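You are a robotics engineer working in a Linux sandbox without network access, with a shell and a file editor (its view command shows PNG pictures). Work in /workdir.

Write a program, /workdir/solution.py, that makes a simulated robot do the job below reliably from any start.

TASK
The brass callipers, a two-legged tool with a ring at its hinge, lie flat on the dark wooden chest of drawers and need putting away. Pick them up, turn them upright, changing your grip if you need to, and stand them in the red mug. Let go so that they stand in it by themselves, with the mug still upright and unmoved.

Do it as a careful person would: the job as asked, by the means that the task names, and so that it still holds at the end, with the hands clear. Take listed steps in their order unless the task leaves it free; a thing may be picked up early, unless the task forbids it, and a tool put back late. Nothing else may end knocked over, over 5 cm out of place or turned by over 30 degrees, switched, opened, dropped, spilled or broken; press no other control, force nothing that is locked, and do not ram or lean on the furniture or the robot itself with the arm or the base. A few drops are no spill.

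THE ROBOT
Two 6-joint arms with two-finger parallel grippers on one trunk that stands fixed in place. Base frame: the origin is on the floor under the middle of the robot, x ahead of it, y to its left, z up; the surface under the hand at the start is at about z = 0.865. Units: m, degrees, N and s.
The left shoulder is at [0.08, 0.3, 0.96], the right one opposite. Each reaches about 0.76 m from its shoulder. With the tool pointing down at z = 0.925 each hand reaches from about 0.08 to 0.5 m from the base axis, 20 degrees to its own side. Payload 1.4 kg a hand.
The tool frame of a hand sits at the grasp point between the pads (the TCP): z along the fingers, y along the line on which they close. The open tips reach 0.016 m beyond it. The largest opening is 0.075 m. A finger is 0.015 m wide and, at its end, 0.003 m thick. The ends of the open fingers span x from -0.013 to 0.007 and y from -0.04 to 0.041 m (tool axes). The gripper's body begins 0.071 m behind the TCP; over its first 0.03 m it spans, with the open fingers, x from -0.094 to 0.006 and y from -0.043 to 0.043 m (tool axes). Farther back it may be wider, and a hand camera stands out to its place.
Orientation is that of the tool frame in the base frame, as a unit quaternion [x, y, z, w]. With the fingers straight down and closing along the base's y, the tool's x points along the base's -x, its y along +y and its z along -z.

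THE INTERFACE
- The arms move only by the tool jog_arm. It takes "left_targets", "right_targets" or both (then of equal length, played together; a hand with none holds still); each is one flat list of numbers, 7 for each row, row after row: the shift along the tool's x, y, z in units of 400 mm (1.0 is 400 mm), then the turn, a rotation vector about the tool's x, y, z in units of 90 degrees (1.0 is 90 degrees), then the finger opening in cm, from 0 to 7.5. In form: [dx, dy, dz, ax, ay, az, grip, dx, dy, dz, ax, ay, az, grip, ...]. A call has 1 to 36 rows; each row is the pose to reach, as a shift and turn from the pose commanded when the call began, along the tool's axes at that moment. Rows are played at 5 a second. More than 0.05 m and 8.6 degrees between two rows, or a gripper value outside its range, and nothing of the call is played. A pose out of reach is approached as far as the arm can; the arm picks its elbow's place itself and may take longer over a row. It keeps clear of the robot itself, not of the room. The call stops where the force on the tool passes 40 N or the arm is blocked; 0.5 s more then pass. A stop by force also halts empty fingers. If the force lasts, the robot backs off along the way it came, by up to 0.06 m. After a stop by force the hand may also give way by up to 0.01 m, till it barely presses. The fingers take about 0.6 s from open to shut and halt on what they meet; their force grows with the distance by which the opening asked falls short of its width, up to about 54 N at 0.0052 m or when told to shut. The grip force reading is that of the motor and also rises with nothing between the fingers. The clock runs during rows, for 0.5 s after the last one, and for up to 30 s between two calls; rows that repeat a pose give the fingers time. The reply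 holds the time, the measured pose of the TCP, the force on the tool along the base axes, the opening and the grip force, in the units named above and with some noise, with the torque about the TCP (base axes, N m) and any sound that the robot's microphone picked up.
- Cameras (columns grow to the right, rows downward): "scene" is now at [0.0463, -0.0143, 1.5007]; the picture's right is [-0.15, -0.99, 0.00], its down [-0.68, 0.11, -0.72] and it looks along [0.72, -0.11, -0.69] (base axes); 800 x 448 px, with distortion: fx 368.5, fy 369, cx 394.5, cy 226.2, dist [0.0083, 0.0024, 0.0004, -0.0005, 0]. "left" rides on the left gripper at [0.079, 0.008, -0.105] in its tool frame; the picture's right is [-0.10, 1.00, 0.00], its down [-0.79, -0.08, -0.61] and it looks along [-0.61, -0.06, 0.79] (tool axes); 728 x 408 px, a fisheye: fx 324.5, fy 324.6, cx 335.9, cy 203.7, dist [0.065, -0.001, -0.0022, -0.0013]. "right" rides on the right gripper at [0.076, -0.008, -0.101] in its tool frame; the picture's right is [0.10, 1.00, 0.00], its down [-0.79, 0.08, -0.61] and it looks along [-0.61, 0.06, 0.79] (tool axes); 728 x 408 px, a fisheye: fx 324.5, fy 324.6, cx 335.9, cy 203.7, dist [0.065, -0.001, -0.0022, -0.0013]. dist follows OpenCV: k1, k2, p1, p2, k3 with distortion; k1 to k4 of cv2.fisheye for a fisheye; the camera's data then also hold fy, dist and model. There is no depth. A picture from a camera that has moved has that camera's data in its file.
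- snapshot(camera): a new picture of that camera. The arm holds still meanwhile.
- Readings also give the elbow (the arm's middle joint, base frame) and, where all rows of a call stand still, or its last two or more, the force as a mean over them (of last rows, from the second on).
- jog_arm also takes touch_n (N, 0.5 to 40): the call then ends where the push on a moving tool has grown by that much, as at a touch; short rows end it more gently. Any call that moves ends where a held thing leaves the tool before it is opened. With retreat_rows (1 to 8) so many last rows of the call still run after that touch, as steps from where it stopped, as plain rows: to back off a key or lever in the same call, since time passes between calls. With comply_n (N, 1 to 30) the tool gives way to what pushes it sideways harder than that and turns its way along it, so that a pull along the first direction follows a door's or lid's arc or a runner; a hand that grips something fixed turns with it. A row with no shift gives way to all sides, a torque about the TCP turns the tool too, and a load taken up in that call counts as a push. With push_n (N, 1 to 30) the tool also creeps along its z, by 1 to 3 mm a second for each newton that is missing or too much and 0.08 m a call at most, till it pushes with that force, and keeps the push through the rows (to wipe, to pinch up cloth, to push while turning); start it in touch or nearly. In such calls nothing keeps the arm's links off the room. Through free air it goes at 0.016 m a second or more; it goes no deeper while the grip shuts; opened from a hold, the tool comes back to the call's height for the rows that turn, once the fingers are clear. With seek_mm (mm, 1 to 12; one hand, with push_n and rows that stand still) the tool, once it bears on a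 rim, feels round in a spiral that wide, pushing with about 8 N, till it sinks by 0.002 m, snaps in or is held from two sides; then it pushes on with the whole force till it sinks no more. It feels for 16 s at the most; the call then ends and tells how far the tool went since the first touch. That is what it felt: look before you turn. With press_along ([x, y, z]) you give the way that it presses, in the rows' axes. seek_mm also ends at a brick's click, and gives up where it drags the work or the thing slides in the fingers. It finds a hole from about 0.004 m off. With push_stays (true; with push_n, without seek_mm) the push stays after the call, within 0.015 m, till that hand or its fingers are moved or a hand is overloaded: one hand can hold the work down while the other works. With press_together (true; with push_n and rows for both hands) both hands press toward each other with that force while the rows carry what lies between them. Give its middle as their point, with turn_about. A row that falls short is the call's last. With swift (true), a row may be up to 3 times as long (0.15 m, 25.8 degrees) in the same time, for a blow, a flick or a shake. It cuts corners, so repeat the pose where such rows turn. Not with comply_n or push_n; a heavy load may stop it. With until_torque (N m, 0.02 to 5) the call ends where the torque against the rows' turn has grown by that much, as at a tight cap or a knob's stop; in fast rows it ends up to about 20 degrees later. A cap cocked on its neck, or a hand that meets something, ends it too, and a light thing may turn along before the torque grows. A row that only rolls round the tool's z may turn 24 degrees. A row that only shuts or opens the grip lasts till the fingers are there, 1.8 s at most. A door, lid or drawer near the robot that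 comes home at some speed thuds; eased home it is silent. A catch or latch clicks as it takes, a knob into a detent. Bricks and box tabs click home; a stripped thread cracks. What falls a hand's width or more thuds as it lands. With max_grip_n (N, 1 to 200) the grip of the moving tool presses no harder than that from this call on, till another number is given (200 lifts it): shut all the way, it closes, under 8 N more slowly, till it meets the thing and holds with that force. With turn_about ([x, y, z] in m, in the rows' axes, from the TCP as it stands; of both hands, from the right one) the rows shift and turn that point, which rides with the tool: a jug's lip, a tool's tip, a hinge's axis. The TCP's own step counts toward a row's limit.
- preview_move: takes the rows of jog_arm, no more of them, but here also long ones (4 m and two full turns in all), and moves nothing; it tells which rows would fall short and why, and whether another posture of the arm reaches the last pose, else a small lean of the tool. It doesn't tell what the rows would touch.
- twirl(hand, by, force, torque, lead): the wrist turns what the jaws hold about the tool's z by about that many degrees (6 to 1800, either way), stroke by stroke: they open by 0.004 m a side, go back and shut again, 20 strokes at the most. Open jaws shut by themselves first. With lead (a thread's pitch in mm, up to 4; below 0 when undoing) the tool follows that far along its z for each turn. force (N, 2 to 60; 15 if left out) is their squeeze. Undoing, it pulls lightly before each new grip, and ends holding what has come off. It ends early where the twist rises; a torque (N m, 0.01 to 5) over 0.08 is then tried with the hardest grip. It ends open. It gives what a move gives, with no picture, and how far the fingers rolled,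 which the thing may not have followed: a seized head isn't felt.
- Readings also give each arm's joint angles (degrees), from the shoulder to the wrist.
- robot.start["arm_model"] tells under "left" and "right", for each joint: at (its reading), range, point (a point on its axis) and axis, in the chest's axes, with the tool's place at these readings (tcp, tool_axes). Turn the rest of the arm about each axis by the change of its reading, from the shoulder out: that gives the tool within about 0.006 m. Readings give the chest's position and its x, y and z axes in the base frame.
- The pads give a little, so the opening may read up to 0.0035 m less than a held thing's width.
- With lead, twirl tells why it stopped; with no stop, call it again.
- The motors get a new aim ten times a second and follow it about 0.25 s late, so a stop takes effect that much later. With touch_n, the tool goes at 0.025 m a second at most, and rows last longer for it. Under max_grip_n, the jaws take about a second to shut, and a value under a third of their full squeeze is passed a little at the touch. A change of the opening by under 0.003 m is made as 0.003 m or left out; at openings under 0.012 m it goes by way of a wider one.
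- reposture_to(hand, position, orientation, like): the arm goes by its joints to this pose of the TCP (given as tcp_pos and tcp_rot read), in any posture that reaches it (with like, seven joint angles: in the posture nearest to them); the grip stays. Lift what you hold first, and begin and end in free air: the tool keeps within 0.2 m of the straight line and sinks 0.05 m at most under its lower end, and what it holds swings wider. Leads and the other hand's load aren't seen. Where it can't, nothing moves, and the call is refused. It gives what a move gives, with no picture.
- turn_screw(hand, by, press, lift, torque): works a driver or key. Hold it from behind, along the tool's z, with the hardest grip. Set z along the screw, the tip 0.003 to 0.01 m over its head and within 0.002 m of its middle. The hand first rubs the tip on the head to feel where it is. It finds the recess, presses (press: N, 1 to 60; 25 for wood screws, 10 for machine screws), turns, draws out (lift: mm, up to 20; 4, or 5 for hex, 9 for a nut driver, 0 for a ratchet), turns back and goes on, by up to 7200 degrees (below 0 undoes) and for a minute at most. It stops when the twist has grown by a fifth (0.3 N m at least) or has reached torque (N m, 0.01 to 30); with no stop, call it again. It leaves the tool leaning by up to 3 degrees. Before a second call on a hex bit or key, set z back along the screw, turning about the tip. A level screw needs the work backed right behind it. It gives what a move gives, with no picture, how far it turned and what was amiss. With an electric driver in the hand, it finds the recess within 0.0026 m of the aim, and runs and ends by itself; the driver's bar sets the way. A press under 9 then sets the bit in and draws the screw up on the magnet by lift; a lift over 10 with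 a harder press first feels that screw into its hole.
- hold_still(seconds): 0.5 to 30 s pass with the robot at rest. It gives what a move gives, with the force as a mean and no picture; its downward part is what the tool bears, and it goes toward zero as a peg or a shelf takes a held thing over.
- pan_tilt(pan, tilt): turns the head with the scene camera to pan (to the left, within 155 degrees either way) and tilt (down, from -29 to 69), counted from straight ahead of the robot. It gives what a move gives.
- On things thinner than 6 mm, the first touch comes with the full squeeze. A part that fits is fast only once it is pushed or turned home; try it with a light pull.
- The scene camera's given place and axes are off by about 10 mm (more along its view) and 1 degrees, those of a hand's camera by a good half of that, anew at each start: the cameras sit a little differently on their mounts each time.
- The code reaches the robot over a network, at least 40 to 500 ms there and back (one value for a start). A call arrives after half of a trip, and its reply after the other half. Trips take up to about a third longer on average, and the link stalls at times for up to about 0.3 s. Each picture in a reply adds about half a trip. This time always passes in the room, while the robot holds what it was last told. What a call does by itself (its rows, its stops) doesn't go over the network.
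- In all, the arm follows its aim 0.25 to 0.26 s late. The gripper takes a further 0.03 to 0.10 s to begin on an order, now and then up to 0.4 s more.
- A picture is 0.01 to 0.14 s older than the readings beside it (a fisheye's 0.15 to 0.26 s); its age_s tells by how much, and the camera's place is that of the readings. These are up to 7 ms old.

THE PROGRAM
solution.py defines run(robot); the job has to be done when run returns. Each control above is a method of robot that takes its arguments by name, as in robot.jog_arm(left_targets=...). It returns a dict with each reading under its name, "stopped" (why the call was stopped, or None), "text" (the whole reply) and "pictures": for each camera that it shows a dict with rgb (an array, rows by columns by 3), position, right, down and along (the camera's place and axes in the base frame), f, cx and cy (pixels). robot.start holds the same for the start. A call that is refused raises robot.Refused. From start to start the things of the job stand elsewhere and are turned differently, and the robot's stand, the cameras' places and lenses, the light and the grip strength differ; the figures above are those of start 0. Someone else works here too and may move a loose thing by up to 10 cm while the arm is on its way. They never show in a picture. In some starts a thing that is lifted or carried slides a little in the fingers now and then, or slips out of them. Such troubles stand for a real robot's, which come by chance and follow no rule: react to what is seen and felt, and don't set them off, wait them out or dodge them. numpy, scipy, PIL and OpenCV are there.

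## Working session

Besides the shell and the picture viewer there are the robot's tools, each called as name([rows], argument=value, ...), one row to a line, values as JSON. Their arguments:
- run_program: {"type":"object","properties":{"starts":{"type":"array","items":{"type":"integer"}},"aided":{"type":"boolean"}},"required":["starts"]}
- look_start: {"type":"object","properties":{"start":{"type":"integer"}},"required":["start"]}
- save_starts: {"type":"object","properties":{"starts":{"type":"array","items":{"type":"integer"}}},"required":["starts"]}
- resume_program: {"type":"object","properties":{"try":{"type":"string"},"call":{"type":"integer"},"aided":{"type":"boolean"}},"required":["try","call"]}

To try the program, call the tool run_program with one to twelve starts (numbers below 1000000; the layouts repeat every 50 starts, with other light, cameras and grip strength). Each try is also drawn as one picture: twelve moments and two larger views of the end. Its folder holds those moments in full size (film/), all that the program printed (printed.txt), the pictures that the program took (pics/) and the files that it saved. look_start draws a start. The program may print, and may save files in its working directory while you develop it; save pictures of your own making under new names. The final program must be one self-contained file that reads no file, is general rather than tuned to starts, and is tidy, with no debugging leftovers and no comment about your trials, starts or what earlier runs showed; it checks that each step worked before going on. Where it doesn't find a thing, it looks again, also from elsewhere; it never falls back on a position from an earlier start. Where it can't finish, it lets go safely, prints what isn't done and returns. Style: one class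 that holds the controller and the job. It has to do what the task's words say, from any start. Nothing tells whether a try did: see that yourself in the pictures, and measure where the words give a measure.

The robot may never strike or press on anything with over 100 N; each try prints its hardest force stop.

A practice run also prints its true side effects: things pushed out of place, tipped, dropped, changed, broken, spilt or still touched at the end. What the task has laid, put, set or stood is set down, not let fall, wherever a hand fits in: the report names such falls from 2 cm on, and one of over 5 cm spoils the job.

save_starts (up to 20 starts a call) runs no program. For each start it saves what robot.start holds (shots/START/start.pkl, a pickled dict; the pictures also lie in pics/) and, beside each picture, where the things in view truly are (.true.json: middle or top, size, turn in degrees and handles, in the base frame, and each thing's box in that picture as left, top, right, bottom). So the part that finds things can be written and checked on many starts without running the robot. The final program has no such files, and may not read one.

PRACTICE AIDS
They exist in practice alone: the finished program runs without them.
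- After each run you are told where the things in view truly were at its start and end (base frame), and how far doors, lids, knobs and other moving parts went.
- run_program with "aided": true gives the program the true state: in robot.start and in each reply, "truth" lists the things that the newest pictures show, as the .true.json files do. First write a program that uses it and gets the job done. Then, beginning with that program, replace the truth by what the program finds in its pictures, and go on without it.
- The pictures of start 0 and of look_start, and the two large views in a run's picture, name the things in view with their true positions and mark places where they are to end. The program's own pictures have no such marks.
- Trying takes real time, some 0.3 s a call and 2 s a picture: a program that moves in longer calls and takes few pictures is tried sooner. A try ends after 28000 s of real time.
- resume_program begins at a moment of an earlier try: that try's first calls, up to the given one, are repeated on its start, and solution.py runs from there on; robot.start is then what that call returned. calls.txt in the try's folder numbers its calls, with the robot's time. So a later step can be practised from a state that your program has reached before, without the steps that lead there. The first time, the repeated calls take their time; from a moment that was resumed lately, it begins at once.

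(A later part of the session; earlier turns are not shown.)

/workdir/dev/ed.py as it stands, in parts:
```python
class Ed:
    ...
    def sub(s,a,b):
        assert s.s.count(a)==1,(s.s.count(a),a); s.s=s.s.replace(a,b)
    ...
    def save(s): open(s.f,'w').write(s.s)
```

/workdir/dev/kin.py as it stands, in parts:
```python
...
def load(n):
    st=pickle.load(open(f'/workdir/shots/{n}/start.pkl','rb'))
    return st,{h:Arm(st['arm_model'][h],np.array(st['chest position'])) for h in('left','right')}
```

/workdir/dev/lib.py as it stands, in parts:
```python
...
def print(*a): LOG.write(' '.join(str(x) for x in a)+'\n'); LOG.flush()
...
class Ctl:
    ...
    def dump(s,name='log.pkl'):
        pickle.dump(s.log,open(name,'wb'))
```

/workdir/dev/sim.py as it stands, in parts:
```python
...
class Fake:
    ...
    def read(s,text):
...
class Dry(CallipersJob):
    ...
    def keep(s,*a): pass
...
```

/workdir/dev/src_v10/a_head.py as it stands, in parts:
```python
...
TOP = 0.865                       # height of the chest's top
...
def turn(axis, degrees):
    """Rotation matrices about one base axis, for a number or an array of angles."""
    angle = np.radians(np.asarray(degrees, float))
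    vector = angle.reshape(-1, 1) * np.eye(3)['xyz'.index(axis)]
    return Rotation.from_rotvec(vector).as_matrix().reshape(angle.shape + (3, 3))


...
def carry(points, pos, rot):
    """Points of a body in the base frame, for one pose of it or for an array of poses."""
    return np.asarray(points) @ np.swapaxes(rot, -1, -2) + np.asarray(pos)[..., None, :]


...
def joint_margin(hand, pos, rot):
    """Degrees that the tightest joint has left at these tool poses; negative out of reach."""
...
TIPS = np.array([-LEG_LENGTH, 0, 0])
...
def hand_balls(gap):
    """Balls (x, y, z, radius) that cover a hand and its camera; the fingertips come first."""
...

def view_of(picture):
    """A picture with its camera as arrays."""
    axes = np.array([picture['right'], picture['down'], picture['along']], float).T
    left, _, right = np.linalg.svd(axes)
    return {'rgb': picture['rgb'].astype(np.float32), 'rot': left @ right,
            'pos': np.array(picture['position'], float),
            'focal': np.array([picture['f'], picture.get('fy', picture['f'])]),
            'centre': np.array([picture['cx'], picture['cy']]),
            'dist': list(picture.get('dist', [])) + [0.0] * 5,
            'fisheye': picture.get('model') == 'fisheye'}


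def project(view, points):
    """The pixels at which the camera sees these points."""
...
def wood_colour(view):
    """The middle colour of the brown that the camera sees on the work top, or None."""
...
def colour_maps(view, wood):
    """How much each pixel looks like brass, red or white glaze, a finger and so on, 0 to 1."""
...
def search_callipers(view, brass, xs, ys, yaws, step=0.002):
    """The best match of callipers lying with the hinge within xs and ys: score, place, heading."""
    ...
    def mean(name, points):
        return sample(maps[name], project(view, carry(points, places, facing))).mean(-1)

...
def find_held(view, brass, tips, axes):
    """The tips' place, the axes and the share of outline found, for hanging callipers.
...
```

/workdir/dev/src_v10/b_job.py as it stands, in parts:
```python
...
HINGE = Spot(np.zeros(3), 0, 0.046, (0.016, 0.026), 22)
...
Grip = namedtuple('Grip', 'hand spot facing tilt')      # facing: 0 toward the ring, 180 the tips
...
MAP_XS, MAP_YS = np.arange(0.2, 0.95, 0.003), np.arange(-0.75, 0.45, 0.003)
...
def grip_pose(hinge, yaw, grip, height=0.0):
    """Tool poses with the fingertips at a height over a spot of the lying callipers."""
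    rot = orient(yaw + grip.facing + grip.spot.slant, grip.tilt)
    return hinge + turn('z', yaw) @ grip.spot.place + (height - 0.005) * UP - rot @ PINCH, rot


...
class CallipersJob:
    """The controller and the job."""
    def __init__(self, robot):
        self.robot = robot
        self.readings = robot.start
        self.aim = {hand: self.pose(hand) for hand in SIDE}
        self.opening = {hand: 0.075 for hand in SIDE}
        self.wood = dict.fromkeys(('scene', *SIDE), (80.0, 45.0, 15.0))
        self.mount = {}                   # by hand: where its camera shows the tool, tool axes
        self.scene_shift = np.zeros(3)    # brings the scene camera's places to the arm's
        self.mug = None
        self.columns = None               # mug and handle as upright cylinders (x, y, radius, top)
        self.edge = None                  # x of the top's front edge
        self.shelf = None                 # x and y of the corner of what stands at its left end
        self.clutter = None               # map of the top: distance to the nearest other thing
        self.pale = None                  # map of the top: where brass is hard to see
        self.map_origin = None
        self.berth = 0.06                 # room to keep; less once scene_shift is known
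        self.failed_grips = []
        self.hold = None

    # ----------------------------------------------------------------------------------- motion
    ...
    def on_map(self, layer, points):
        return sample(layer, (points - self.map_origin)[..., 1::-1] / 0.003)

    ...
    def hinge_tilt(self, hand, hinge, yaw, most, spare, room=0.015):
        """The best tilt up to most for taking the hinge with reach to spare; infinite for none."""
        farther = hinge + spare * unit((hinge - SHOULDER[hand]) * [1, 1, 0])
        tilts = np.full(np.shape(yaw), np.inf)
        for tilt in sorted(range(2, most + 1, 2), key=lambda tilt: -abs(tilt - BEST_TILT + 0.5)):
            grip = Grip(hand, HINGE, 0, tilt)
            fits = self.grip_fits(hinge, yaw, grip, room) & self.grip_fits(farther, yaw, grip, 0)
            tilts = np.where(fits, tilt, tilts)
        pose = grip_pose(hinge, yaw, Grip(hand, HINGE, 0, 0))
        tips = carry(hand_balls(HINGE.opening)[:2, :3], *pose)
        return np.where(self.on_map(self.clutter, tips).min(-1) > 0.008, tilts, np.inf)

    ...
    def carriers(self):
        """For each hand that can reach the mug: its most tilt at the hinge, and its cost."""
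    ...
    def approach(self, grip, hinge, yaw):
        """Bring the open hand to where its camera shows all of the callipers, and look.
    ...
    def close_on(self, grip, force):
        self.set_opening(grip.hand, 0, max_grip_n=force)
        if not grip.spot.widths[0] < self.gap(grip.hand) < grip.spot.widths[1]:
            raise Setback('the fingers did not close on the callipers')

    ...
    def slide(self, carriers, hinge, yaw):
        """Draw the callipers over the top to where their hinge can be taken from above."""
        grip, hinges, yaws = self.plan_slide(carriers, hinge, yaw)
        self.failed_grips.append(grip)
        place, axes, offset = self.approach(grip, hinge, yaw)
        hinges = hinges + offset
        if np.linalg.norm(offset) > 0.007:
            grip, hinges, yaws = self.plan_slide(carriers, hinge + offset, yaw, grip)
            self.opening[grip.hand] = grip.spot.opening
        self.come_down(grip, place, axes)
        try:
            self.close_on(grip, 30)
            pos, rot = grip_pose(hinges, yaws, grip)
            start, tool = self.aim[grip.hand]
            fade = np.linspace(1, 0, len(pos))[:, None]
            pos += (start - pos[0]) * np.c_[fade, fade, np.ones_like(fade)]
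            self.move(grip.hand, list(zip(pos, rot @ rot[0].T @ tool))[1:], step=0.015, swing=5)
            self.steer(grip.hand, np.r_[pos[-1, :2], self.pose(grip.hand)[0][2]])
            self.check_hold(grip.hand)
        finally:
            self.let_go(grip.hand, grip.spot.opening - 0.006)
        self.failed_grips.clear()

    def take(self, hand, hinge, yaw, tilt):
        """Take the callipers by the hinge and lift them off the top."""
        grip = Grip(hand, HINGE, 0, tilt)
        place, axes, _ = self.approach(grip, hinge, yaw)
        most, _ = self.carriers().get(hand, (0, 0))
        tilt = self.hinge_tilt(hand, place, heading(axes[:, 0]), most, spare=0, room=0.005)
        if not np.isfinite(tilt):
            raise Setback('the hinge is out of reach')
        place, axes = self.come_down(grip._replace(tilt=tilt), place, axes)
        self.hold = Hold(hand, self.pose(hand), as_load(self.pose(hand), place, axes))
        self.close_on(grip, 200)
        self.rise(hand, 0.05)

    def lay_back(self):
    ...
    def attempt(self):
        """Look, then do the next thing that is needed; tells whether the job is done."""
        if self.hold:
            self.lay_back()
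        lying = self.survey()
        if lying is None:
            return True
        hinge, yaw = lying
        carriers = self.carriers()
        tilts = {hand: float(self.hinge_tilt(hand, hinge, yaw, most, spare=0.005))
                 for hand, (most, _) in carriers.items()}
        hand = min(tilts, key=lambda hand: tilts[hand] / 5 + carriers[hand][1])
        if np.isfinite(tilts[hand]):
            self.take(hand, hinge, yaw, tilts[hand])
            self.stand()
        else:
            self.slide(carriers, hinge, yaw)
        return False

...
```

View /workdir/dev/z.png

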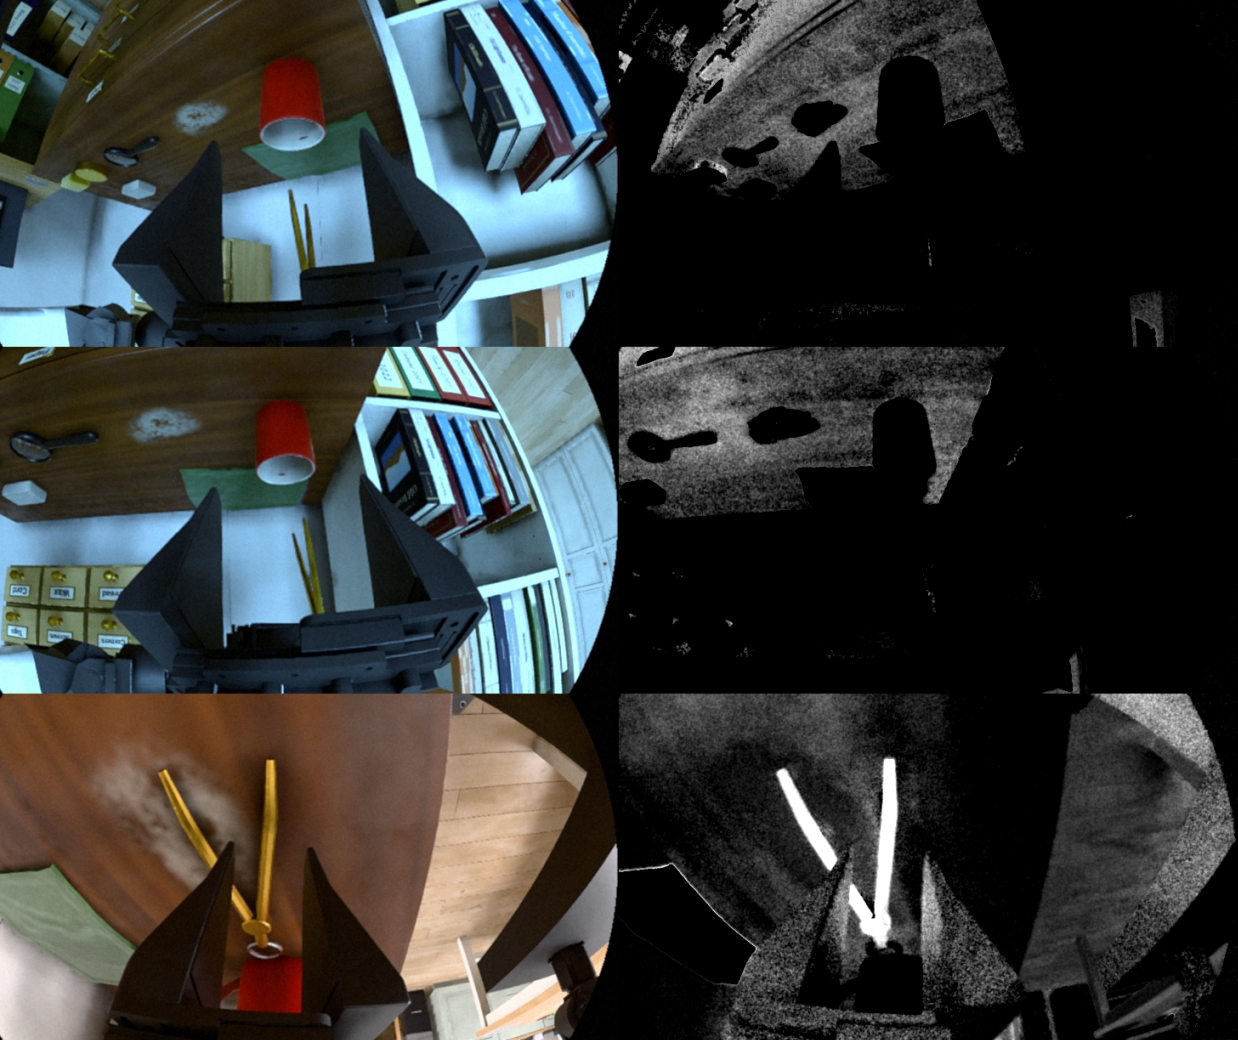

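```bash
cd /workdir; cat > /tmp/v.py <<'EOF'
import pickle
exec(open('/workdir/dev/src/a_head.py').read())
K=pickle.load(open('/workdir/runs/026_start360/keep.pkl','rb'))
s=[s for t,s in K if t=='snap' and s['camera']=='right'][-1]
v=view_of(s['picture']); m=colour_maps(v,wood_colour(v)); hinge=np.array([0.4365,-0.0048,0.87])
print('tool',s['state']['right_tcp_pos'],'cam',v['pos'].round(3),'px of hinge, tips',project(v,carry([[0,0,0],[-0.13,0.025,0],[-0.13,-0.025,0]],hinge,turn('z',72.3))).round())
xs,ys=hinge[:2,None]+[-0.06,0.06]
print(search_callipers(v,m['brass'],xs,ys,72.3+np.arange(-16,17,2)))
print(search_callipers(v,m['brass'],xs+[-0.05,0.05],ys+[-0.05,0.05],np.arange(0,150,2)))
EOF
python3 /tmp/v.py; tail -12 runs/026_start360/log.txt | cut -c1-150; grep -m1 mount runs/026_start360/log.txt
cat > dev/cast.py <<'EOF'
import glob,pickle,sys
exec(open('/workdir/dev/src/a_head.py').read())
def white(rgb):
    p=cv2.blur(rgb.astype(np.float32),(5,5))[::3,::3].reshape(-1,3); p=p[p.max(1)<245]; l=p.min(1)
    w=np.median(p[l>np.percentile(l,95)],0); return w[[0,2]]/w[1]
for d in sorted(glob.glob('/workdir/runs/02[56]*'))[int(sys.argv[1]):int(sys.argv[2])]:
    K=pickle.load(open(d+'/keep.pkl','rb')); o=d[-3:]
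    for cam in ('scene','left','right'):
        W=np.array([white(s['picture']['rgb']) for t,s in K if t=='snap' and s['camera']==cam][:30])
        w0=white(cv2.imread(d+'/pics/000_%s.png'%cam)[...,::-1])
        o+=' | %s start %.2f %.2f r %.2f-%.2f b %.2f-%.2f'%(cam[0],*w0,W[:,0].min(),W[:,0].max(),W[:,1].min(),W[:,1].max())
    print(o)
EOF
python3 dev/cast.py 8 24
```

```text
tool [0.4539, -0.0213, 0.8991] cam [ 0.434 -0.11   0.994] px of hinge, tips [[ 378.  180.]
 [ 512. -102.]
 [ 365. -138.]]
(np.float32(0.37804598), array([0.4945, 0.0532, 0.87  ]), np.float64(84.3))
(np.float32(0.5803859), array([0.4945, 0.0672, 0.87  ]), np.int64(84))
#864 snap scene None None
edge 0.362 shelf [0.492, 0.288]
mug 0.880 [0.4949, 0.163, 0.865] [28.9, -2.0, 0.0]mm (0.694, 1.000)
standing 0.296 0.190
lying 0.550 [0.4365, -0.0048, 0.87] 72.348 0.884
#865 t1191 l at 356 -40 947.7 lag -1 2 7 r0.8 g45.9 
#866 t1192 l at 358 -42 941.2 lag 0 1 7 r0.6 g45.9 
#867 snap scene None None
#868 snap left None None
SETBACK the callipers are not where they were seen
#869 t1196 l at 247 358 990.4 lag -2 -2 0 r0.5 g45.9 
cpu 448.566
mount [2.2, -7.4, -11.3]mm
321 | s start 1.04 0.95 r 1.01-1.03 b 0.93-0.98 | l start 1.06 0.91 r 1.04-1.06 b 0.90-0.95 | r start 1.01 0.97 r 1.00-1.01 b 0.96-0.98
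323 | s start 1.02 0.93 r 1.01-1.04 b 0.93-0.97 | l start 1.07 0.95 r 1.06-1.06 b 0.96-0.97 | r start 1.04 0.89 r 1.03-1.10 b 0.88-0.97
327 | s start 0.96 1.00 r 0.94-0.96 b 0.98-1.00 | l start 1.01 0.98 r 1.00-1.01 b 0.96-0.98 | r start 1.15 0.85 r 1.04-1.08 b 0.94-0.98
329 | s start 1.07 0.96 r 1.07-1.11 b 0.92-0.96 | l start 1.11 0.89 r 1.11-1.14 b 0.89-0.89 | r start 1.22 0.81 r 1.06-1.14 b 0.88-0.95
351 | s start 1.04 1.00 r 1.02-1.04 b 0.96-0.99 | l start 1.00 1.03 r 0.98-1.00 b 1.01-1.04 | r start 1.17 0.87 r 1.07-1.18 b 0.88-0.97
355 | s start 1.04 0.98 r 1.00-1.03 b 0.97-1.00 | l start 1.05 0.94 r 1.05-1.07 b 0.91-0.94 | r start 1.15 0.85 r 1.02-1.14 b 0.88-0.99
357 | s start 0.97 0.97 r 0.95-0.97 b 0.94-0.98 | l start 1.04 0.93 r 1.04-1.06 b 0.92-0.94 | r start 1.18 0.81 r 1.04-1.07 b 0.92-0.95
360 | s start 1.01 1.00 r 1.00-1.01 b 0.98-0.99 | l start 0.79 1.05 r 0.72-0.74 b 1.13-1.21 | r start 1.18 0.84 r 1.04-1.15 b 0.87-0.99
363 | s start 1.03 0.95 r 1.02-1.06 b 0.94-0.97 | l start 1.23 0.86 r 1.23-1.24 b 0.86-0.88 | r start 1.12 0.85 r 1.03-1.15 b 0.82-0.96
365 | s start 1.02 0.94 r 1.02-1.05 b 0.91-0.95 | l start 1.04 0.91 r 1.03-1.06 b 0.88-0.92 | r start 1.15 0.81 r 1.01-1.12 b 0.83-0.97
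368 | s start 1.07 0.92 r 1.04-1.06 b 0.91-0.95 | l start 1.06 0.90 r 1.05-1.07 b 0.88-0.92 | r start 1.21 0.79 r 1.09-1.14 b 0.82-0.90
370 | s start 1.10 0.90 r 1.08-1.11 b 0.87-0.92 | l start 1.10 0.89 r 1.08-1.11 b 0.89-0.93 | r start 1.11 0.79 r 1.05-1.12 b 0.84-0.93
372 | s start 1.02 0.99 r 1.03-1.04 b 0.98-0.99 | l start 1.04 0.96 r 1.00-1.02 b 0.98-1.01 | r start 1.16 0.87 r 1.04-1.13 b 0.90-0.98
374 | s start 1.11 0.92 r 1.09-1.11 b 0.92-0.93 | l start 1.03 0.95 r 1.01-1.03 b 0.94-0.98 | r start 1.17 0.83 r 1.07-1.16 b 0.85-0.95
375 | s start 1.05 0.97 r 1.02-1.06 b 0.95-0.99 | l start 1.07 0.95 r 1.07-1.07 b 0.94-0.96 | r start 1.18 0.84 r 1.05-1.11 b 0.93-0.99
376 | s start 1.03 0.94 r 1.03-1.03 b 0.94-0.94 | l start 1.08 0.92 r 1.07-1.09 b 0.92-0.93 | r start 1.14 0.84 r 1.06-1.10 b 0.90-0.93
```

save_starts(starts=[400,401,402,403,404,405,406,407,408,409,410,411,412,413,414,415,416,417,418,419])

```text
shots/400: start.pkl, pics/000_scene.true.json, pics/000_right.true.json, pics/000_left.true.json
shots/401: start.pkl, pics/000_scene.true.json, pics/000_right.true.json, pics/000_left.true.json
shots/402: start.pkl, pics/000_scene.true.json, pics/000_right.true.json, pics/000_left.true.json
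shots/403: start.pkl, pics/000_scene.true.json, pics/000_right.true.json, pics/000_left.true.json
shots/404: start.pkl, pics/000_scene.true.json, pics/000_right.true.json, pics/000_left.true.json
shots/405: start.pkl, pics/000_scene.true.json, pics/000_right.true.json, pics/000_left.true.json
shots/406: start.pkl, pics/000_scene.true.json, pics/000_right.true.json, pics/000_left.true.json
shots/407: start.pkl, pics/000_scene.true.json, pics/000_right.true.json, pics/000_left.true.json
shots/408: start.pkl, pics/000_scene.true.json, pics/000_right.true.json, pics/000_left.true.json
shots/409: start.pkl, pics/000_scene.true.json, pics/000_right.true.json, pics/000_left.true.json
shots/410: start.pkl, pics/000_scene.true.json, pics/000_right.true.json, pics/000_left.true.json
shots/411: start.pkl, pics/000_scene.true.json, pics/000_right.true.json, pics/000_left.true.json
shots/412: start.pkl, pics/000_scene.true.json, pics/000_right.true.json, pics/000_left.true.json
shots/413: start.pkl, pics/000_scene.true.json, pics/000_right.true.json, pics/000_left.true.json
shots/414: start.pkl, pics/000_scene.true.json, pics/000_right.true.json, pics/000_left.true.json
shots/415: start.pkl, pics/000_scene.true.json, pics/000_right.true.json, pics/000_left.true.json
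shots/416: start.pkl, pics/000_scene.true.json, pics/000_right.true.json, pics/000_left.true.json
shots/417: start.pkl, pics/000_scene.true.json, pics/000_right.true.json, pics/000_left.true.json
shots/418: start.pkl, pics/000_scene.true.json, pics/000_right.true.json, pics/000_left.true.json
shots/419: start.pkl, pics/000_scene.true.json, pics/000_right.true.json, pics/000_left.true.json
```

```bash
cd /workdir; cat > /tmp/d.py <<'EOF'
import pickle
exec(open('/workdir/dev/src/a_head.py').read()+open('/workdir/dev/src/b_job.py').read())
K=pickle.load(open('/workdir/runs/026_start365/keep.pkl','rb'))
maps=[s for t,s in K if t=='map']
for taken,pale,edge,hinge,yaw,columns in maps[1:4]:
    j=CallipersJob.__new__(CallipersJob); j.columns=columns; j.shelf=np.array([edge+0.13,0.28]); j.mug=np.r_[columns[0,:2],TOP]
    j.clutter=ndimage.distance_transform_edt(~taken)*0.003; j.map_origin=np.array([MAP_XS[0],MAP_YS[0],TOP])
    for h,y in ((hinge,yaw),(np.array([0.5037,-0.1219,0.862]),yaw-2.1)):
        tips=carry(hand_balls(HINGE.opening)[:2,:3],*grip_pose(h,y,Grip('right',HINGE,0,0)))
        print(h.round(4),round(y,1),'clutter',j.on_map(j.clutter,tips).round(4),'margins',[int(joint_margin('right',*grip_pose(h,y,Grip('right',HINGE,0,t)))) for t in (4,8,12,16)],j.carriers())
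EOF
python3 /tmp/d.py
```

```text
[ 0.5107 -0.1306  0.87  ] 68.2 clutter [0.059  0.0092] margins [7, 14, 20, 26] {'left': (16, 0), 'right': (16, 0)}
[ 0.5037 -0.1219  0.862 ] 66.1 clutter [0.0691 0.0196] margins [10, 17, 24, 29] {'left': (16, 0), 'right': (16, 0)}
[ 0.5065 -0.1173  0.87  ] 68.1 clutter [0.0579 0.0084] margins [6, 14, 20, 26] {'left': (16, 0), 'right': (16, 0)}
[ 0.5037 -0.1219  0.862 ] 66.0 clutter [0.0588 0.0095] margins [10, 17, 24, 29] {'left': (16, 0), 'right': (16, 0)}
[ 0.5043 -0.1192  0.87  ] 68.1 clutter [0.059  0.0092] margins [7, 15, 21, 27] {'left': (16, 0), 'right': (16, 0)}
[ 0.5037 -0.1219  0.862 ] 66.0 clutter [0.0584 0.0088] margins [10, 17, 24, 29] {'left': (16, 0), 'right': (16, 0)}
```

save_starts(starts=[420,421,422,423,424,425,426,427,428,429,450,451,452,453,454,455,456,457,458,459])

```text
shots/420: start.pkl, pics/000_scene.true.json, pics/000_right.true.json, pics/000_left.true.json
shots/421: start.pkl, pics/000_scene.true.json, pics/000_right.true.json, pics/000_left.true.json
shots/422: start.pkl, pics/000_scene.true.json, pics/000_right.true.json, pics/000_left.true.json
shots/423: start.pkl, pics/000_scene.true.json, pics/000_right.true.json, pics/000_left.true.json
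shots/424: start.pkl, pics/000_scene.true.json, pics/000_right.true.json, pics/000_left.true.json
shots/425: start.pkl, pics/000_scene.true.json, pics/000_right.true.json, pics/000_left.true.json
shots/426: start.pkl, pics/000_scene.true.json, pics/000_right.true.json, pics/000_left.true.json
shots/427: start.pkl, pics/000_scene.true.json, pics/000_right.true.json, pics/000_left.true.json
shots/428: start.pkl, pics/000_scene.true.json, pics/000_right.true.json, pics/000_left.true.json
shots/429: start.pkl, pics/000_scene.true.json, pics/000_right.true.json, pics/000_left.true.json
shots/450: start.pkl, pics/000_scene.true.json, pics/000_right.true.json, pics/000_left.true.json
shots/451: start.pkl, pics/000_scene.true.json, pics/000_right.true.json, pics/000_left.true.json
shots/452: start.pkl, pics/000_scene.true.json, pics/000_right.true.json, pics/000_left.true.json
shots/453: start.pkl, pics/000_scene.true.json, pics/000_right.true.json, pics/000_left.true.json
shots/454: start.pkl, pics/000_scene.true.json, pics/000_right.true.json, pics/000_left.true.json
shots/455: start.pkl, pics/000_scene.true.json, pics/000_right.true.json, pics/000_left.true.json
shots/456: start.pkl, pics/000_scene.true.json, pics/000_right.true.json, pics/000_left.true.json
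shots/457: start.pkl, pics/000_scene.true.json, pics/000_right.true.json, pics/000_left.true.json
shots/458: start.pkl, pics/000_scene.true.json, pics/000_right.true.json, pics/000_left.true.json
shots/459: start.pkl, pics/000_scene.true.json, pics/000_right.true.json, pics/000_left.true.json
```

save_starts(starts=[460,461,462,463,464,465,466,467,468,469,470,471,472,473,474,475,476,477,478,479])

```text
shots/460: start.pkl, pics/000_scene.true.json, pics/000_right.true.json, pics/000_left.true.json
shots/461: start.pkl, pics/000_scene.true.json, pics/000_right.true.json, pics/000_left.true.json
shots/462: start.pkl, pics/000_scene.true.json, pics/000_right.true.json, pics/000_left.true.json
shots/463: start.pkl, pics/000_scene.true.json, pics/000_right.true.json, pics/000_left.true.json
shots/464: start.pkl, pics/000_scene.true.json, pics/000_right.true.json, pics/000_left.true.json
shots/465: start.pkl, pics/000_scene.true.json, pics/000_right.true.json, pics/000_left.true.json
shots/466: start.pkl, pics/000_scene.true.json, pics/000_right.true.json, pics/000_left.true.json
shots/467: start.pkl, pics/000_scene.true.json, pics/000_right.true.json, pics/000_left.true.json
shots/468: start.pkl, pics/000_scene.true.json, pics/000_right.true.json, pics/000_left.true.json
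shots/469: start.pkl, pics/000_scene.true.json, pics/000_right.true.json, pics/000_left.true.json
shots/470: start.pkl, pics/000_scene.true.json, pics/000_right.true.json, pics/000_left.true.json
shots/471: start.pkl, pics/000_scene.true.json, pics/000_right.true.json, pics/000_left.true.json
shots/472: start.pkl, pics/000_scene.true.json, pics/000_right.true.json, pics/000_left.true.json
shots/473: start.pkl, pics/000_scene.true.json, pics/000_right.true.json, pics/000_left.true.json
shots/474: start.pkl, pics/000_scene.true.json, pics/000_right.true.json, pics/000_left.true.json
shots/475: start.pkl, pics/000_scene.true.json, pics/000_right.true.json, pics/000_left.true.json
shots/476: start.pkl, pics/000_scene.true.json, pics/000_right.true.json, pics/000_left.true.json
shots/477: start.pkl, pics/000_scene.true.json, pics/000_right.true.json, pics/000_left.true.json
shots/478: start.pkl, pics/000_scene.true.json, pics/000_right.true.json, pics/000_left.true.json
shots/479: start.pkl, pics/000_scene.true.json, pics/000_right.true.json, pics/000_left.true.json
```

save_starts(starts=[500,501,502,503,504,505,506,507,508,509,510,511,512,513,514,515,516,517,518,519])

```text
shots/500: start.pkl, pics/000_scene.true.json, pics/000_right.true.json, pics/000_left.true.json
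shots/501: start.pkl, pics/000_scene.true.json, pics/000_right.true.json, pics/000_left.true.json
shots/502: start.pkl, pics/000_scene.true.json, pics/000_right.true.json, pics/000_left.true.json
shots/503: start.pkl, pics/000_scene.true.json, pics/000_right.true.json, pics/000_left.true.json
shots/504: start.pkl, pics/000_scene.true.json, pics/000_right.true.json, pics/000_left.true.json
shots/505: start.pkl, pics/000_scene.true.json, pics/000_right.true.json, pics/000_left.true.json
shots/506: start.pkl, pics/000_scene.true.json, pics/000_right.true.json, pics/000_left.true.json
shots/507: start.pkl, pics/000_scene.true.json, pics/000_right.true.json, pics/000_left.true.json
shots/508: start.pkl, pics/000_scene.true.json, pics/000_right.true.json, pics/000_left.true.json
shots/509: start.pkl, pics/000_scene.true.json, pics/000_right.true.json, pics/000_left.true.json
shots/510: start.pkl, pics/000_scene.true.json, pics/000_right.true.json, pics/000_left.true.json
shots/511: start.pkl, pics/000_scene.true.json, pics/000_right.true.json, pics/000_left.true.json
shots/512: start.pkl, pics/000_scene.true.json, pics/000_right.true.json, pics/000_left.true.json
shots/513: start.pkl, pics/000_scene.true.json, pics/000_right.true.json, pics/000_left.true.json
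shots/514: start.pkl, pics/000_scene.true.json, pics/000_right.true.json, pics/000_left.true.json
shots/515: start.pkl, pics/000_scene.true.json, pics/000_right.true.json, pics/000_left.true.json
shots/516: start.pkl, pics/000_scene.true.json, pics/000_right.true.json, pics/000_left.true.json
shots/517: start.pkl, pics/000_scene.true.json, pics/000_right.true.json, pics/000_left.true.json
shots/518: start.pkl, pics/000_scene.true.json, pics/000_right.true.json, pics/000_left.true.json
shots/519: start.pkl, pics/000_scene.true.json, pics/000_right.true.json, pics/000_left.true.json
```

save_starts(starts=[520,521,522,523,524,525,526,527,528,529,550,551,552,553,554,555,556,557,558,559])

```text
shots/520: start.pkl, pics/000_scene.true.json, pics/000_right.true.json, pics/000_left.true.json
shots/521: start.pkl, pics/000_scene.true.json, pics/000_right.true.json, pics/000_left.true.json
shots/522: start.pkl, pics/000_scene.true.json, pics/000_right.true.json, pics/000_left.true.json
shots/523: start.pkl, pics/000_scene.true.json, pics/000_right.true.json, pics/000_left.true.json
shots/524: start.pkl, pics/000_scene.true.json, pics/000_right.true.json, pics/000_left.true.json
shots/525: start.pkl, pics/000_scene.true.json, pics/000_right.true.json, pics/000_left.true.json
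shots/526: start.pkl, pics/000_scene.true.json, pics/000_right.true.json, pics/000_left.true.json
shots/527: start.pkl, pics/000_scene.true.json, pics/000_right.true.json, pics/000_left.true.json
shots/528: start.pkl, pics/000_scene.true.json, pics/000_right.true.json, pics/000_left.true.json
shots/529: start.pkl, pics/000_scene.true.json, pics/000_right.true.json, pics/000_left.true.json
shots/550: start.pkl, pics/000_scene.true.json, pics/000_right.true.json, pics/000_left.true.json
shots/551: start.pkl, pics/000_scene.true.json, pics/000_right.true.json, pics/000_left.true.json
shots/552: start.pkl, pics/000_scene.true.json, pics/000_right.true.json, pics/000_left.true.json
shots/553: start.pkl, pics/000_scene.true.json, pics/000_right.true.json, pics/000_left.true.json
shots/554: start.pkl, pics/000_scene.true.json, pics/000_right.true.json, pics/000_left.true.json
shots/555: start.pkl, pics/000_scene.true.json, pics/000_right.true.json, pics/000_left.true.json
shots/556: start.pkl, pics/000_scene.true.json, pics/000_right.true.json, pics/000_left.true.json
shots/557: start.pkl, pics/000_scene.true.json, pics/000_right.true.json, pics/000_left.true.json
shots/558: start.pkl, pics/000_scene.true.json, pics/000_right.true.json, pics/000_left.true.json
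shots/559: start.pkl, pics/000_scene.true.json, pics/000_right.true.json, pics/000_left.true.json
```

```bash
cd /workdir; cat > dev/survey.py <<'EOF'
import glob,cv2,numpy as np,pickle
def white(rgb):
    p=cv2.blur(rgb.astype(np.float32),(5,5))[::3,::3].reshape(-1,3); p=p[p.max(1)<245]; l=p.min(1)
    w=np.median(p[l>np.percentile(l,95)],0); return w[[0,2]]/w[1]
D={}
for d in glob.glob('/workdir/shots/*')+glob.glob('/workdir/runs/02[456]*'):
    n=int(d.split('/')[-1].split('start')[-1])
    for cam in ('scene','left','right'):
        im=cv2.imread(d+'/pics/000_%s.png'%cam)[...,::-1]; g=im.astype(np.float32).mean(-1)[60:-60,150:-150]
        hp=g-cv2.GaussianBlur(g,(0,0),1.0); mid=cv2.GaussianBlur(g,(0,0),1.0)-cv2.GaussianBlur(g,(0,0),3.0)
        D[n,cam]=(*white(im),np.median(g),np.median(abs(hp)),np.percentile(abs(hp),99)/np.percentile(abs(mid),99),100*(im.max(-1)>=253).mean())
pickle.dump(D,open('/tmp/cams.pkl','wb')); print(len(D)//3,'starts')
for cam in ('scene','left','right'):
    print(cam)
    for i,name in enumerate(('r/g','b/g','level','grain','sharp','clip%')):
        v=sorted((x[i],n) for (n,c),x in D.items() if c==cam); f=lambda L:' '.join('%d:%.3g'%(n,x) for x,n in L)
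        print('  %-5s'%name,f(v[:4]),'| %.3g |'%v[len(v)//2][0],f(v[-4:]))
EOF
python3 dev/survey.py
```

```text
164 starts
scene
  r/g   24:0.918 413:0.935 327:0.957 426:0.965 | 1.04 | 527:1.11 510:1.12 254:1.13 252:1.16
  b/g   12:0.877 252:0.883 463:0.885 422:0.886 | 0.955 | 518:1.03 24:1.04 557:1.04 460:1.04
  level 514:37.3 474:38 500:38.7 515:39.3 | 64 | 501:114 518:115 516:115 475:123
  grain 252:0.612 357:0.635 550:0.649 453:0.716 | 1.09 | 464:1.75 504:1.81 351:1.81 429:1.91
  sharp 455:0.542 465:0.545 478:0.548 329:0.555 | 0.761 | 376:1.07 453:1.1 374:1.12 0:1.16
  clip% 250:0 365:0 412:0 514:0 | 0.633 | 520:8.56 468:9.04 507:9.23 425:18.7
left
  r/g   360:0.788 400:0.875 525:0.976 401:0.977 | 1.05 | 17:1.11 252:1.11 254:1.12 363:1.23
  b/g   528:0.858 363:0.859 463:0.862 552:0.873 | 0.937 | 472:1.01 351:1.03 360:1.05 400:1.06
  level 254:41.7 321:42.3 454:47 4:47.3 | 73.3 | 302:102 553:104 419:107 413:111
  grain 519:0.588 455:0.589 363:0.597 527:0.608 | 1 | 8:1.71 558:1.72 273:1.75 507:1.77
  sharp 357:0.334 372:0.334 462:0.349 374:0.351 | 0.499 | 525:0.75 23:0.75 323:0.753 273:0.753
  clip% 2:0 4:0 5:0 9:0 | 0.747 | 514:9.05 463:9.18 419:9.75 466:14.4
right
  r/g   321:1.01 515:1.03 323:1.04 473:1.04 | 1.15 | 429:1.23 479:1.24 453:1.25 12:1.27
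  b/g   422:0.745 12:0.747 453:0.751 454:0.757 | 0.842 | 321:0.971 457:0.986 557:0.99 473:0.992
  level 474:31.3 254:32.3 428:32.3 410:32.7 | 46.3 | 475:64 312:66.3 516:67.7 376:74.3
  grain 505:0.371 510:0.389 252:0.397 528:0.41 | 0.723 | 372:1.32 525:1.37 511:1.38 479:1.49
  sharp 519:0.353 1:0.354 363:0.356 5:0.356 | 0.527 | 529:0.724 550:0.738 404:0.764 428:0.781
  clip% 5:0 8:0 21:0 23:0 | 0.0192 | 516:2.69 13:2.7 479:4.9 376:5.27
```

```bash
cd /workdir; cat > /tmp/w.py <<'EOF'
import glob,pickle,cv2,numpy as np
def white(rgb):
    p=cv2.blur(rgb.astype(np.float32),(5,5))[::3,::3].reshape(-1,3); p=p[p.max(1)<245]; l=p.min(1)
    w=np.median(p[l>np.percentile(l,95)],0); return w[[0,2]]/w[1]
R={c:[] for c in ('scene','left','right')}; F={c:[] for c in R}
for d in sorted(glob.glob('/workdir/runs/02[1-6]*')):
    K=pickle.load(open(d+'/keep.pkl','rb'))
    for cam in R:
        W=np.array([white(s['picture']['rgb']) for t,s in K if t=='snap' and s['camera']==cam][:40])
        if len(W)<4: continue
        ref=W[np.argsort(W[:,0]/W[:,1])[len(W)//5]]; R[cam]+=list(W/ref); F[cam].append(W[0]/ref)
for c in R:
    print(c,len(R[c]),'all: r',np.percentile(np.array(R[c])[:,0],(0,1,50,90,99,100)).round(2),'b',np.percentile(np.array(R[c])[:,1],(0,1,10,50,99,100)).round(2),'first: r',np.percentile(np.array(F[c])[:,0],(0,50,100)).round(2))
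EOF
python3 /tmp/w.py
```

```text
Traceback (most recent call last):
  File "/tmp/w.py", line 7, in <module>
    K=pickle.load(open(d+'/keep.pkl','rb'))
                  ~~~~^^^^^^^^^^^^^^^^^^^^
FileNotFoundError: [Errno 2] No such file or directory: '/workdir/runs/021_start122/keep.pkl'
```

```bash
cd /workdir; sed -i "s|for d in sorted(glob.glob('/workdir/runs/02\[1-6\]\*')):|for d in [f[:-9] for f in sorted(glob.glob('/workdir/runs/02[1-6]*/keep.pkl'))]:|" /tmp/w.py; python3 /tmp/w.py; df -h /workdir | tail -1
```

```text
scene 674 all: r [0.96 0.98 1.   1.02 1.03 1.04] b [0.94 0.96 0.97 1.   1.02 1.05] first: r [1.   1.01 1.03]
left 405 all: r [0.98 0.98 1.   1.02 1.03 1.03] b [0.93 0.94 0.97 1.   1.02 1.04] first: r [0.99 1.   1.02]
right 846 all: r [0.96 0.99 1.01 1.05 1.1  1.11] b [0.86 0.89 0.94 0.99 1.02 1.04] first: r [0.99 1.   1.05]
/dev/vda        252G  6.9G   75G   9% /
```

```bash
cd /workdir; cat > /tmp/e.py <<'EOF'
import sys; sys.path.insert(0,'/workdir/dev')
from ed import Ed
e=Ed('a_head.py')
e.sub('''def view_of(picture):
    """A picture with its camera as arrays."""
''','''def without_cast(rgb):
    """A picture's colours, scaled so that its palest things are a slightly warm white."""
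    colours = cv2.blur(rgb, (5, 5))[::3, ::3].reshape(-1, 3)
    colours = colours[colours.max(1) < 245]
    paleness = colours.min(1)
    white = np.median(colours[paleness >= np.percentile(paleness, 95)], 0) + 1
    wanted = np.clip(white / white[1], (1.04, 1, 0.8), (1.2, 1, 0.96)) * white[1]
    return np.minimum(rgb * wanted / white, 255).astype(np.float32)


def view_of(picture):
    """A picture with its camera as arrays."""
''')
e.sub("{'rgb': picture['rgb'].astype(np.float32), 'rot'","{'rgb': without_cast(picture['rgb']), 'rot'")
e.save()
e=Ed('b_job.py')
e.sub("self.on_map(self.clutter, tips).min(-1) > 0.008, tilts","self.on_map(self.clutter, tips).min(-1) > room / 2, tilts")
e.sub("""        self.failed_grips = []
""","""        self.failed_grips = []
        self.failed_takes = 0             # each one asks for more reach to spare at the next
""")
e.sub("""        self.failed_grips.clear()
""","""        self.failed_grips.clear()
        self.failed_takes = 0
""")
e.sub("""        grip = Grip(hand, HINGE, 0, tilt)
        place, axes, _ = self.approach(grip, hinge, yaw)
""","""        grip = Grip(hand, HINGE, 0, tilt)
        self.failed_takes += 1
        place, axes, _ = self.approach(grip, hinge, yaw)
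""")
e.sub("""        self.close_on(grip, 200)
""","""        self.close_on(grip, 200)
        self.failed_takes = 0
""")
e.sub("""        carriers = self.carriers()
        tilts = {hand: float(self.hinge_tilt(hand, hinge, yaw, most, spare=0.005))
""","""        carriers, spare = self.carriers(), 0.005 + 0.01 * self.failed_takes
        tilts = {hand: float(self.hinge_tilt(hand, hinge, yaw, most, spare))
""")
e.save()
EOF
python3 /tmp/e.py; dev/build.sh; cat > /tmp/v.py <<'EOF'
import pickle
exec(open('/workdir/dev/src/a_head.py').read()+open('/workdir/dev/src/b_job.py').read())
K=pickle.load(open('/workdir/runs/026_start360/keep.pkl','rb'))
rows=[]; n=0
for i,(t,s) in enumerate(K):
    if t=='fit' and s[0]=='scene': ref=s
    if t=='snap' and s['camera']=='left' and K[min(i+1,len(K)-1)][0]=='fit' and n<8:
        n+=1; v=view_of(s['picture']); w=wood_colour(v); m=colour_maps(v,w); f=K[i+1][1]; v['pos'],v['rot']=f[1],f[2]
        tips=ref[3]+ref[4]@TIPS; p,r,sh=find_held(v,m['brass'],tips,ref[4]); print(s['n'],w.round(),((p-f[5])*1000).round(1),round(sh,2))
        if n==1: rows.append(np.hstack([v['rgb'].astype(np.uint8),np.repeat((m['brass']*255).astype(np.uint8)[...,None],3,2)]))
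s=[s for t,s in K if t=='snap' and s['camera']=='left'][-1]
v=view_of(s['picture']); m=colour_maps(v,wood_colour(v)); hinge=np.array([0.4365,-0.0048,0.87]); xs,ys=hinge[:2,None]+[-0.06,0.06]
print(search_callipers(v,m['brass'],xs,ys,72.3+np.arange(-16,17,2)))
rows.append(np.hstack([v['rgb'].astype(np.uint8),np.repeat((m['brass']*255).astype(np.uint8)[...,None],3,2)]))
cv2.imwrite('/workdir/dev/z.png',cv2.resize(np.vstack(rows),None,fx=0.7,fy=0.7,interpolation=cv2.INTER_AREA)[...,::-1])
EOF
python3 /tmp/v.py; python3 dev/legs_all.py | sed 's/np.float[0-9]*//g' | cut -c1-330
```

```text
1449 solution.py
103 [72. 45. 22.] [ -1.3   5.7 175.4] 0.52
105 [72. 45. 23.] [ -2.8   6.3 175.1] 0.56
107 [72. 43. 20.] [ -1.8   6.2 174.4] 0.57
109 [69. 43. 22.] [ -2.3   6.3 176.4] 0.59
111 [71. 44. 23.] [ -2.4   7.5 174.5] 0.6
113 [68. 42. 22.] [ -2.2   8.1 174.9] 0.58
115 [67. 41. 19.] [ -2.3   8.  172.3] 0.66
117 [69. 43. 22.] [ -3.2   7.5 173.7] 0.56
(np.float32(0.5560603), array([ 0.4325, -0.0168,  0.87  ]), np.float64(72.3))
65 pictures; 4 said no
lowest second peaks [('022151', (0.32), (0.0)), ('022163', (0.47), (0.01)), ('022163', (0.41), (0.01)), ('022151', (0.4), (0.01)), ('026365', (0.72), (0.21)), ('025302', (0.46), (0.24)), ('024267', (0.06), (0.25)), ('025312', (0.75), (0.25)), ('023212', (0.75), (0.26)), ('025327', (0.77), (0.27)), ('025302', (0.45), (0.28)), ('0
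[('022_start151', 75), ('022_start151', 77), ('022_start163', 77), ('022_start163', 79)]
highest third peaks [('024267', (0.03)), ('024252', (0.02)), ('023222', (0.02)), ('025316', (0.01)), ('025273', (0.01)), ('023205', (0.01)), ('021103', (0.01)), ('024278', (0.01)), ('023155', (0.01)), ('021109', (0.0)), ('021110', (0.0)), ('02120', (0.0))]
```

View /workdir/dev/z.png

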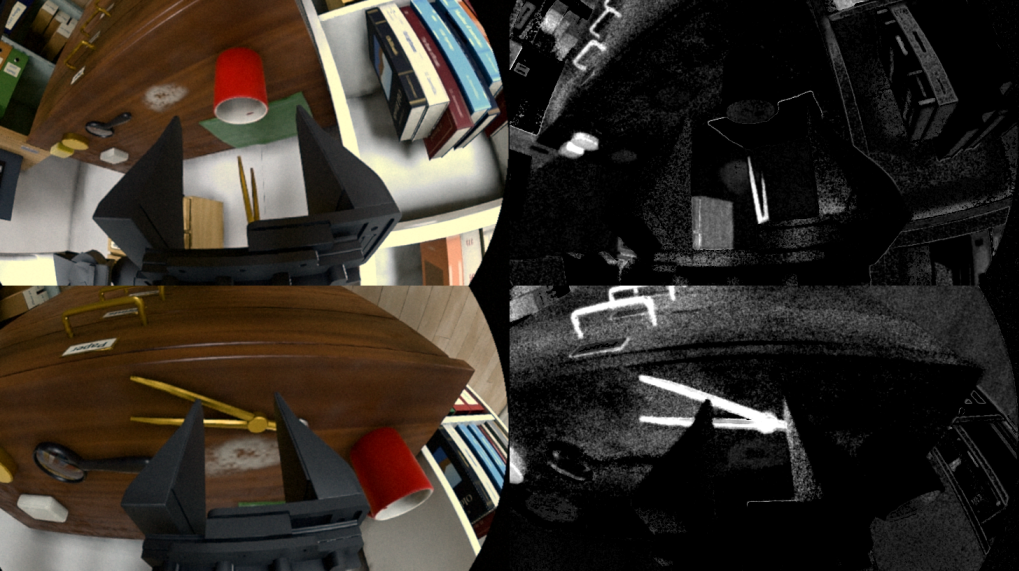

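```bash
cd /workdir; cp -r dev/src dev/src_v11
```

```text
(no output)
```

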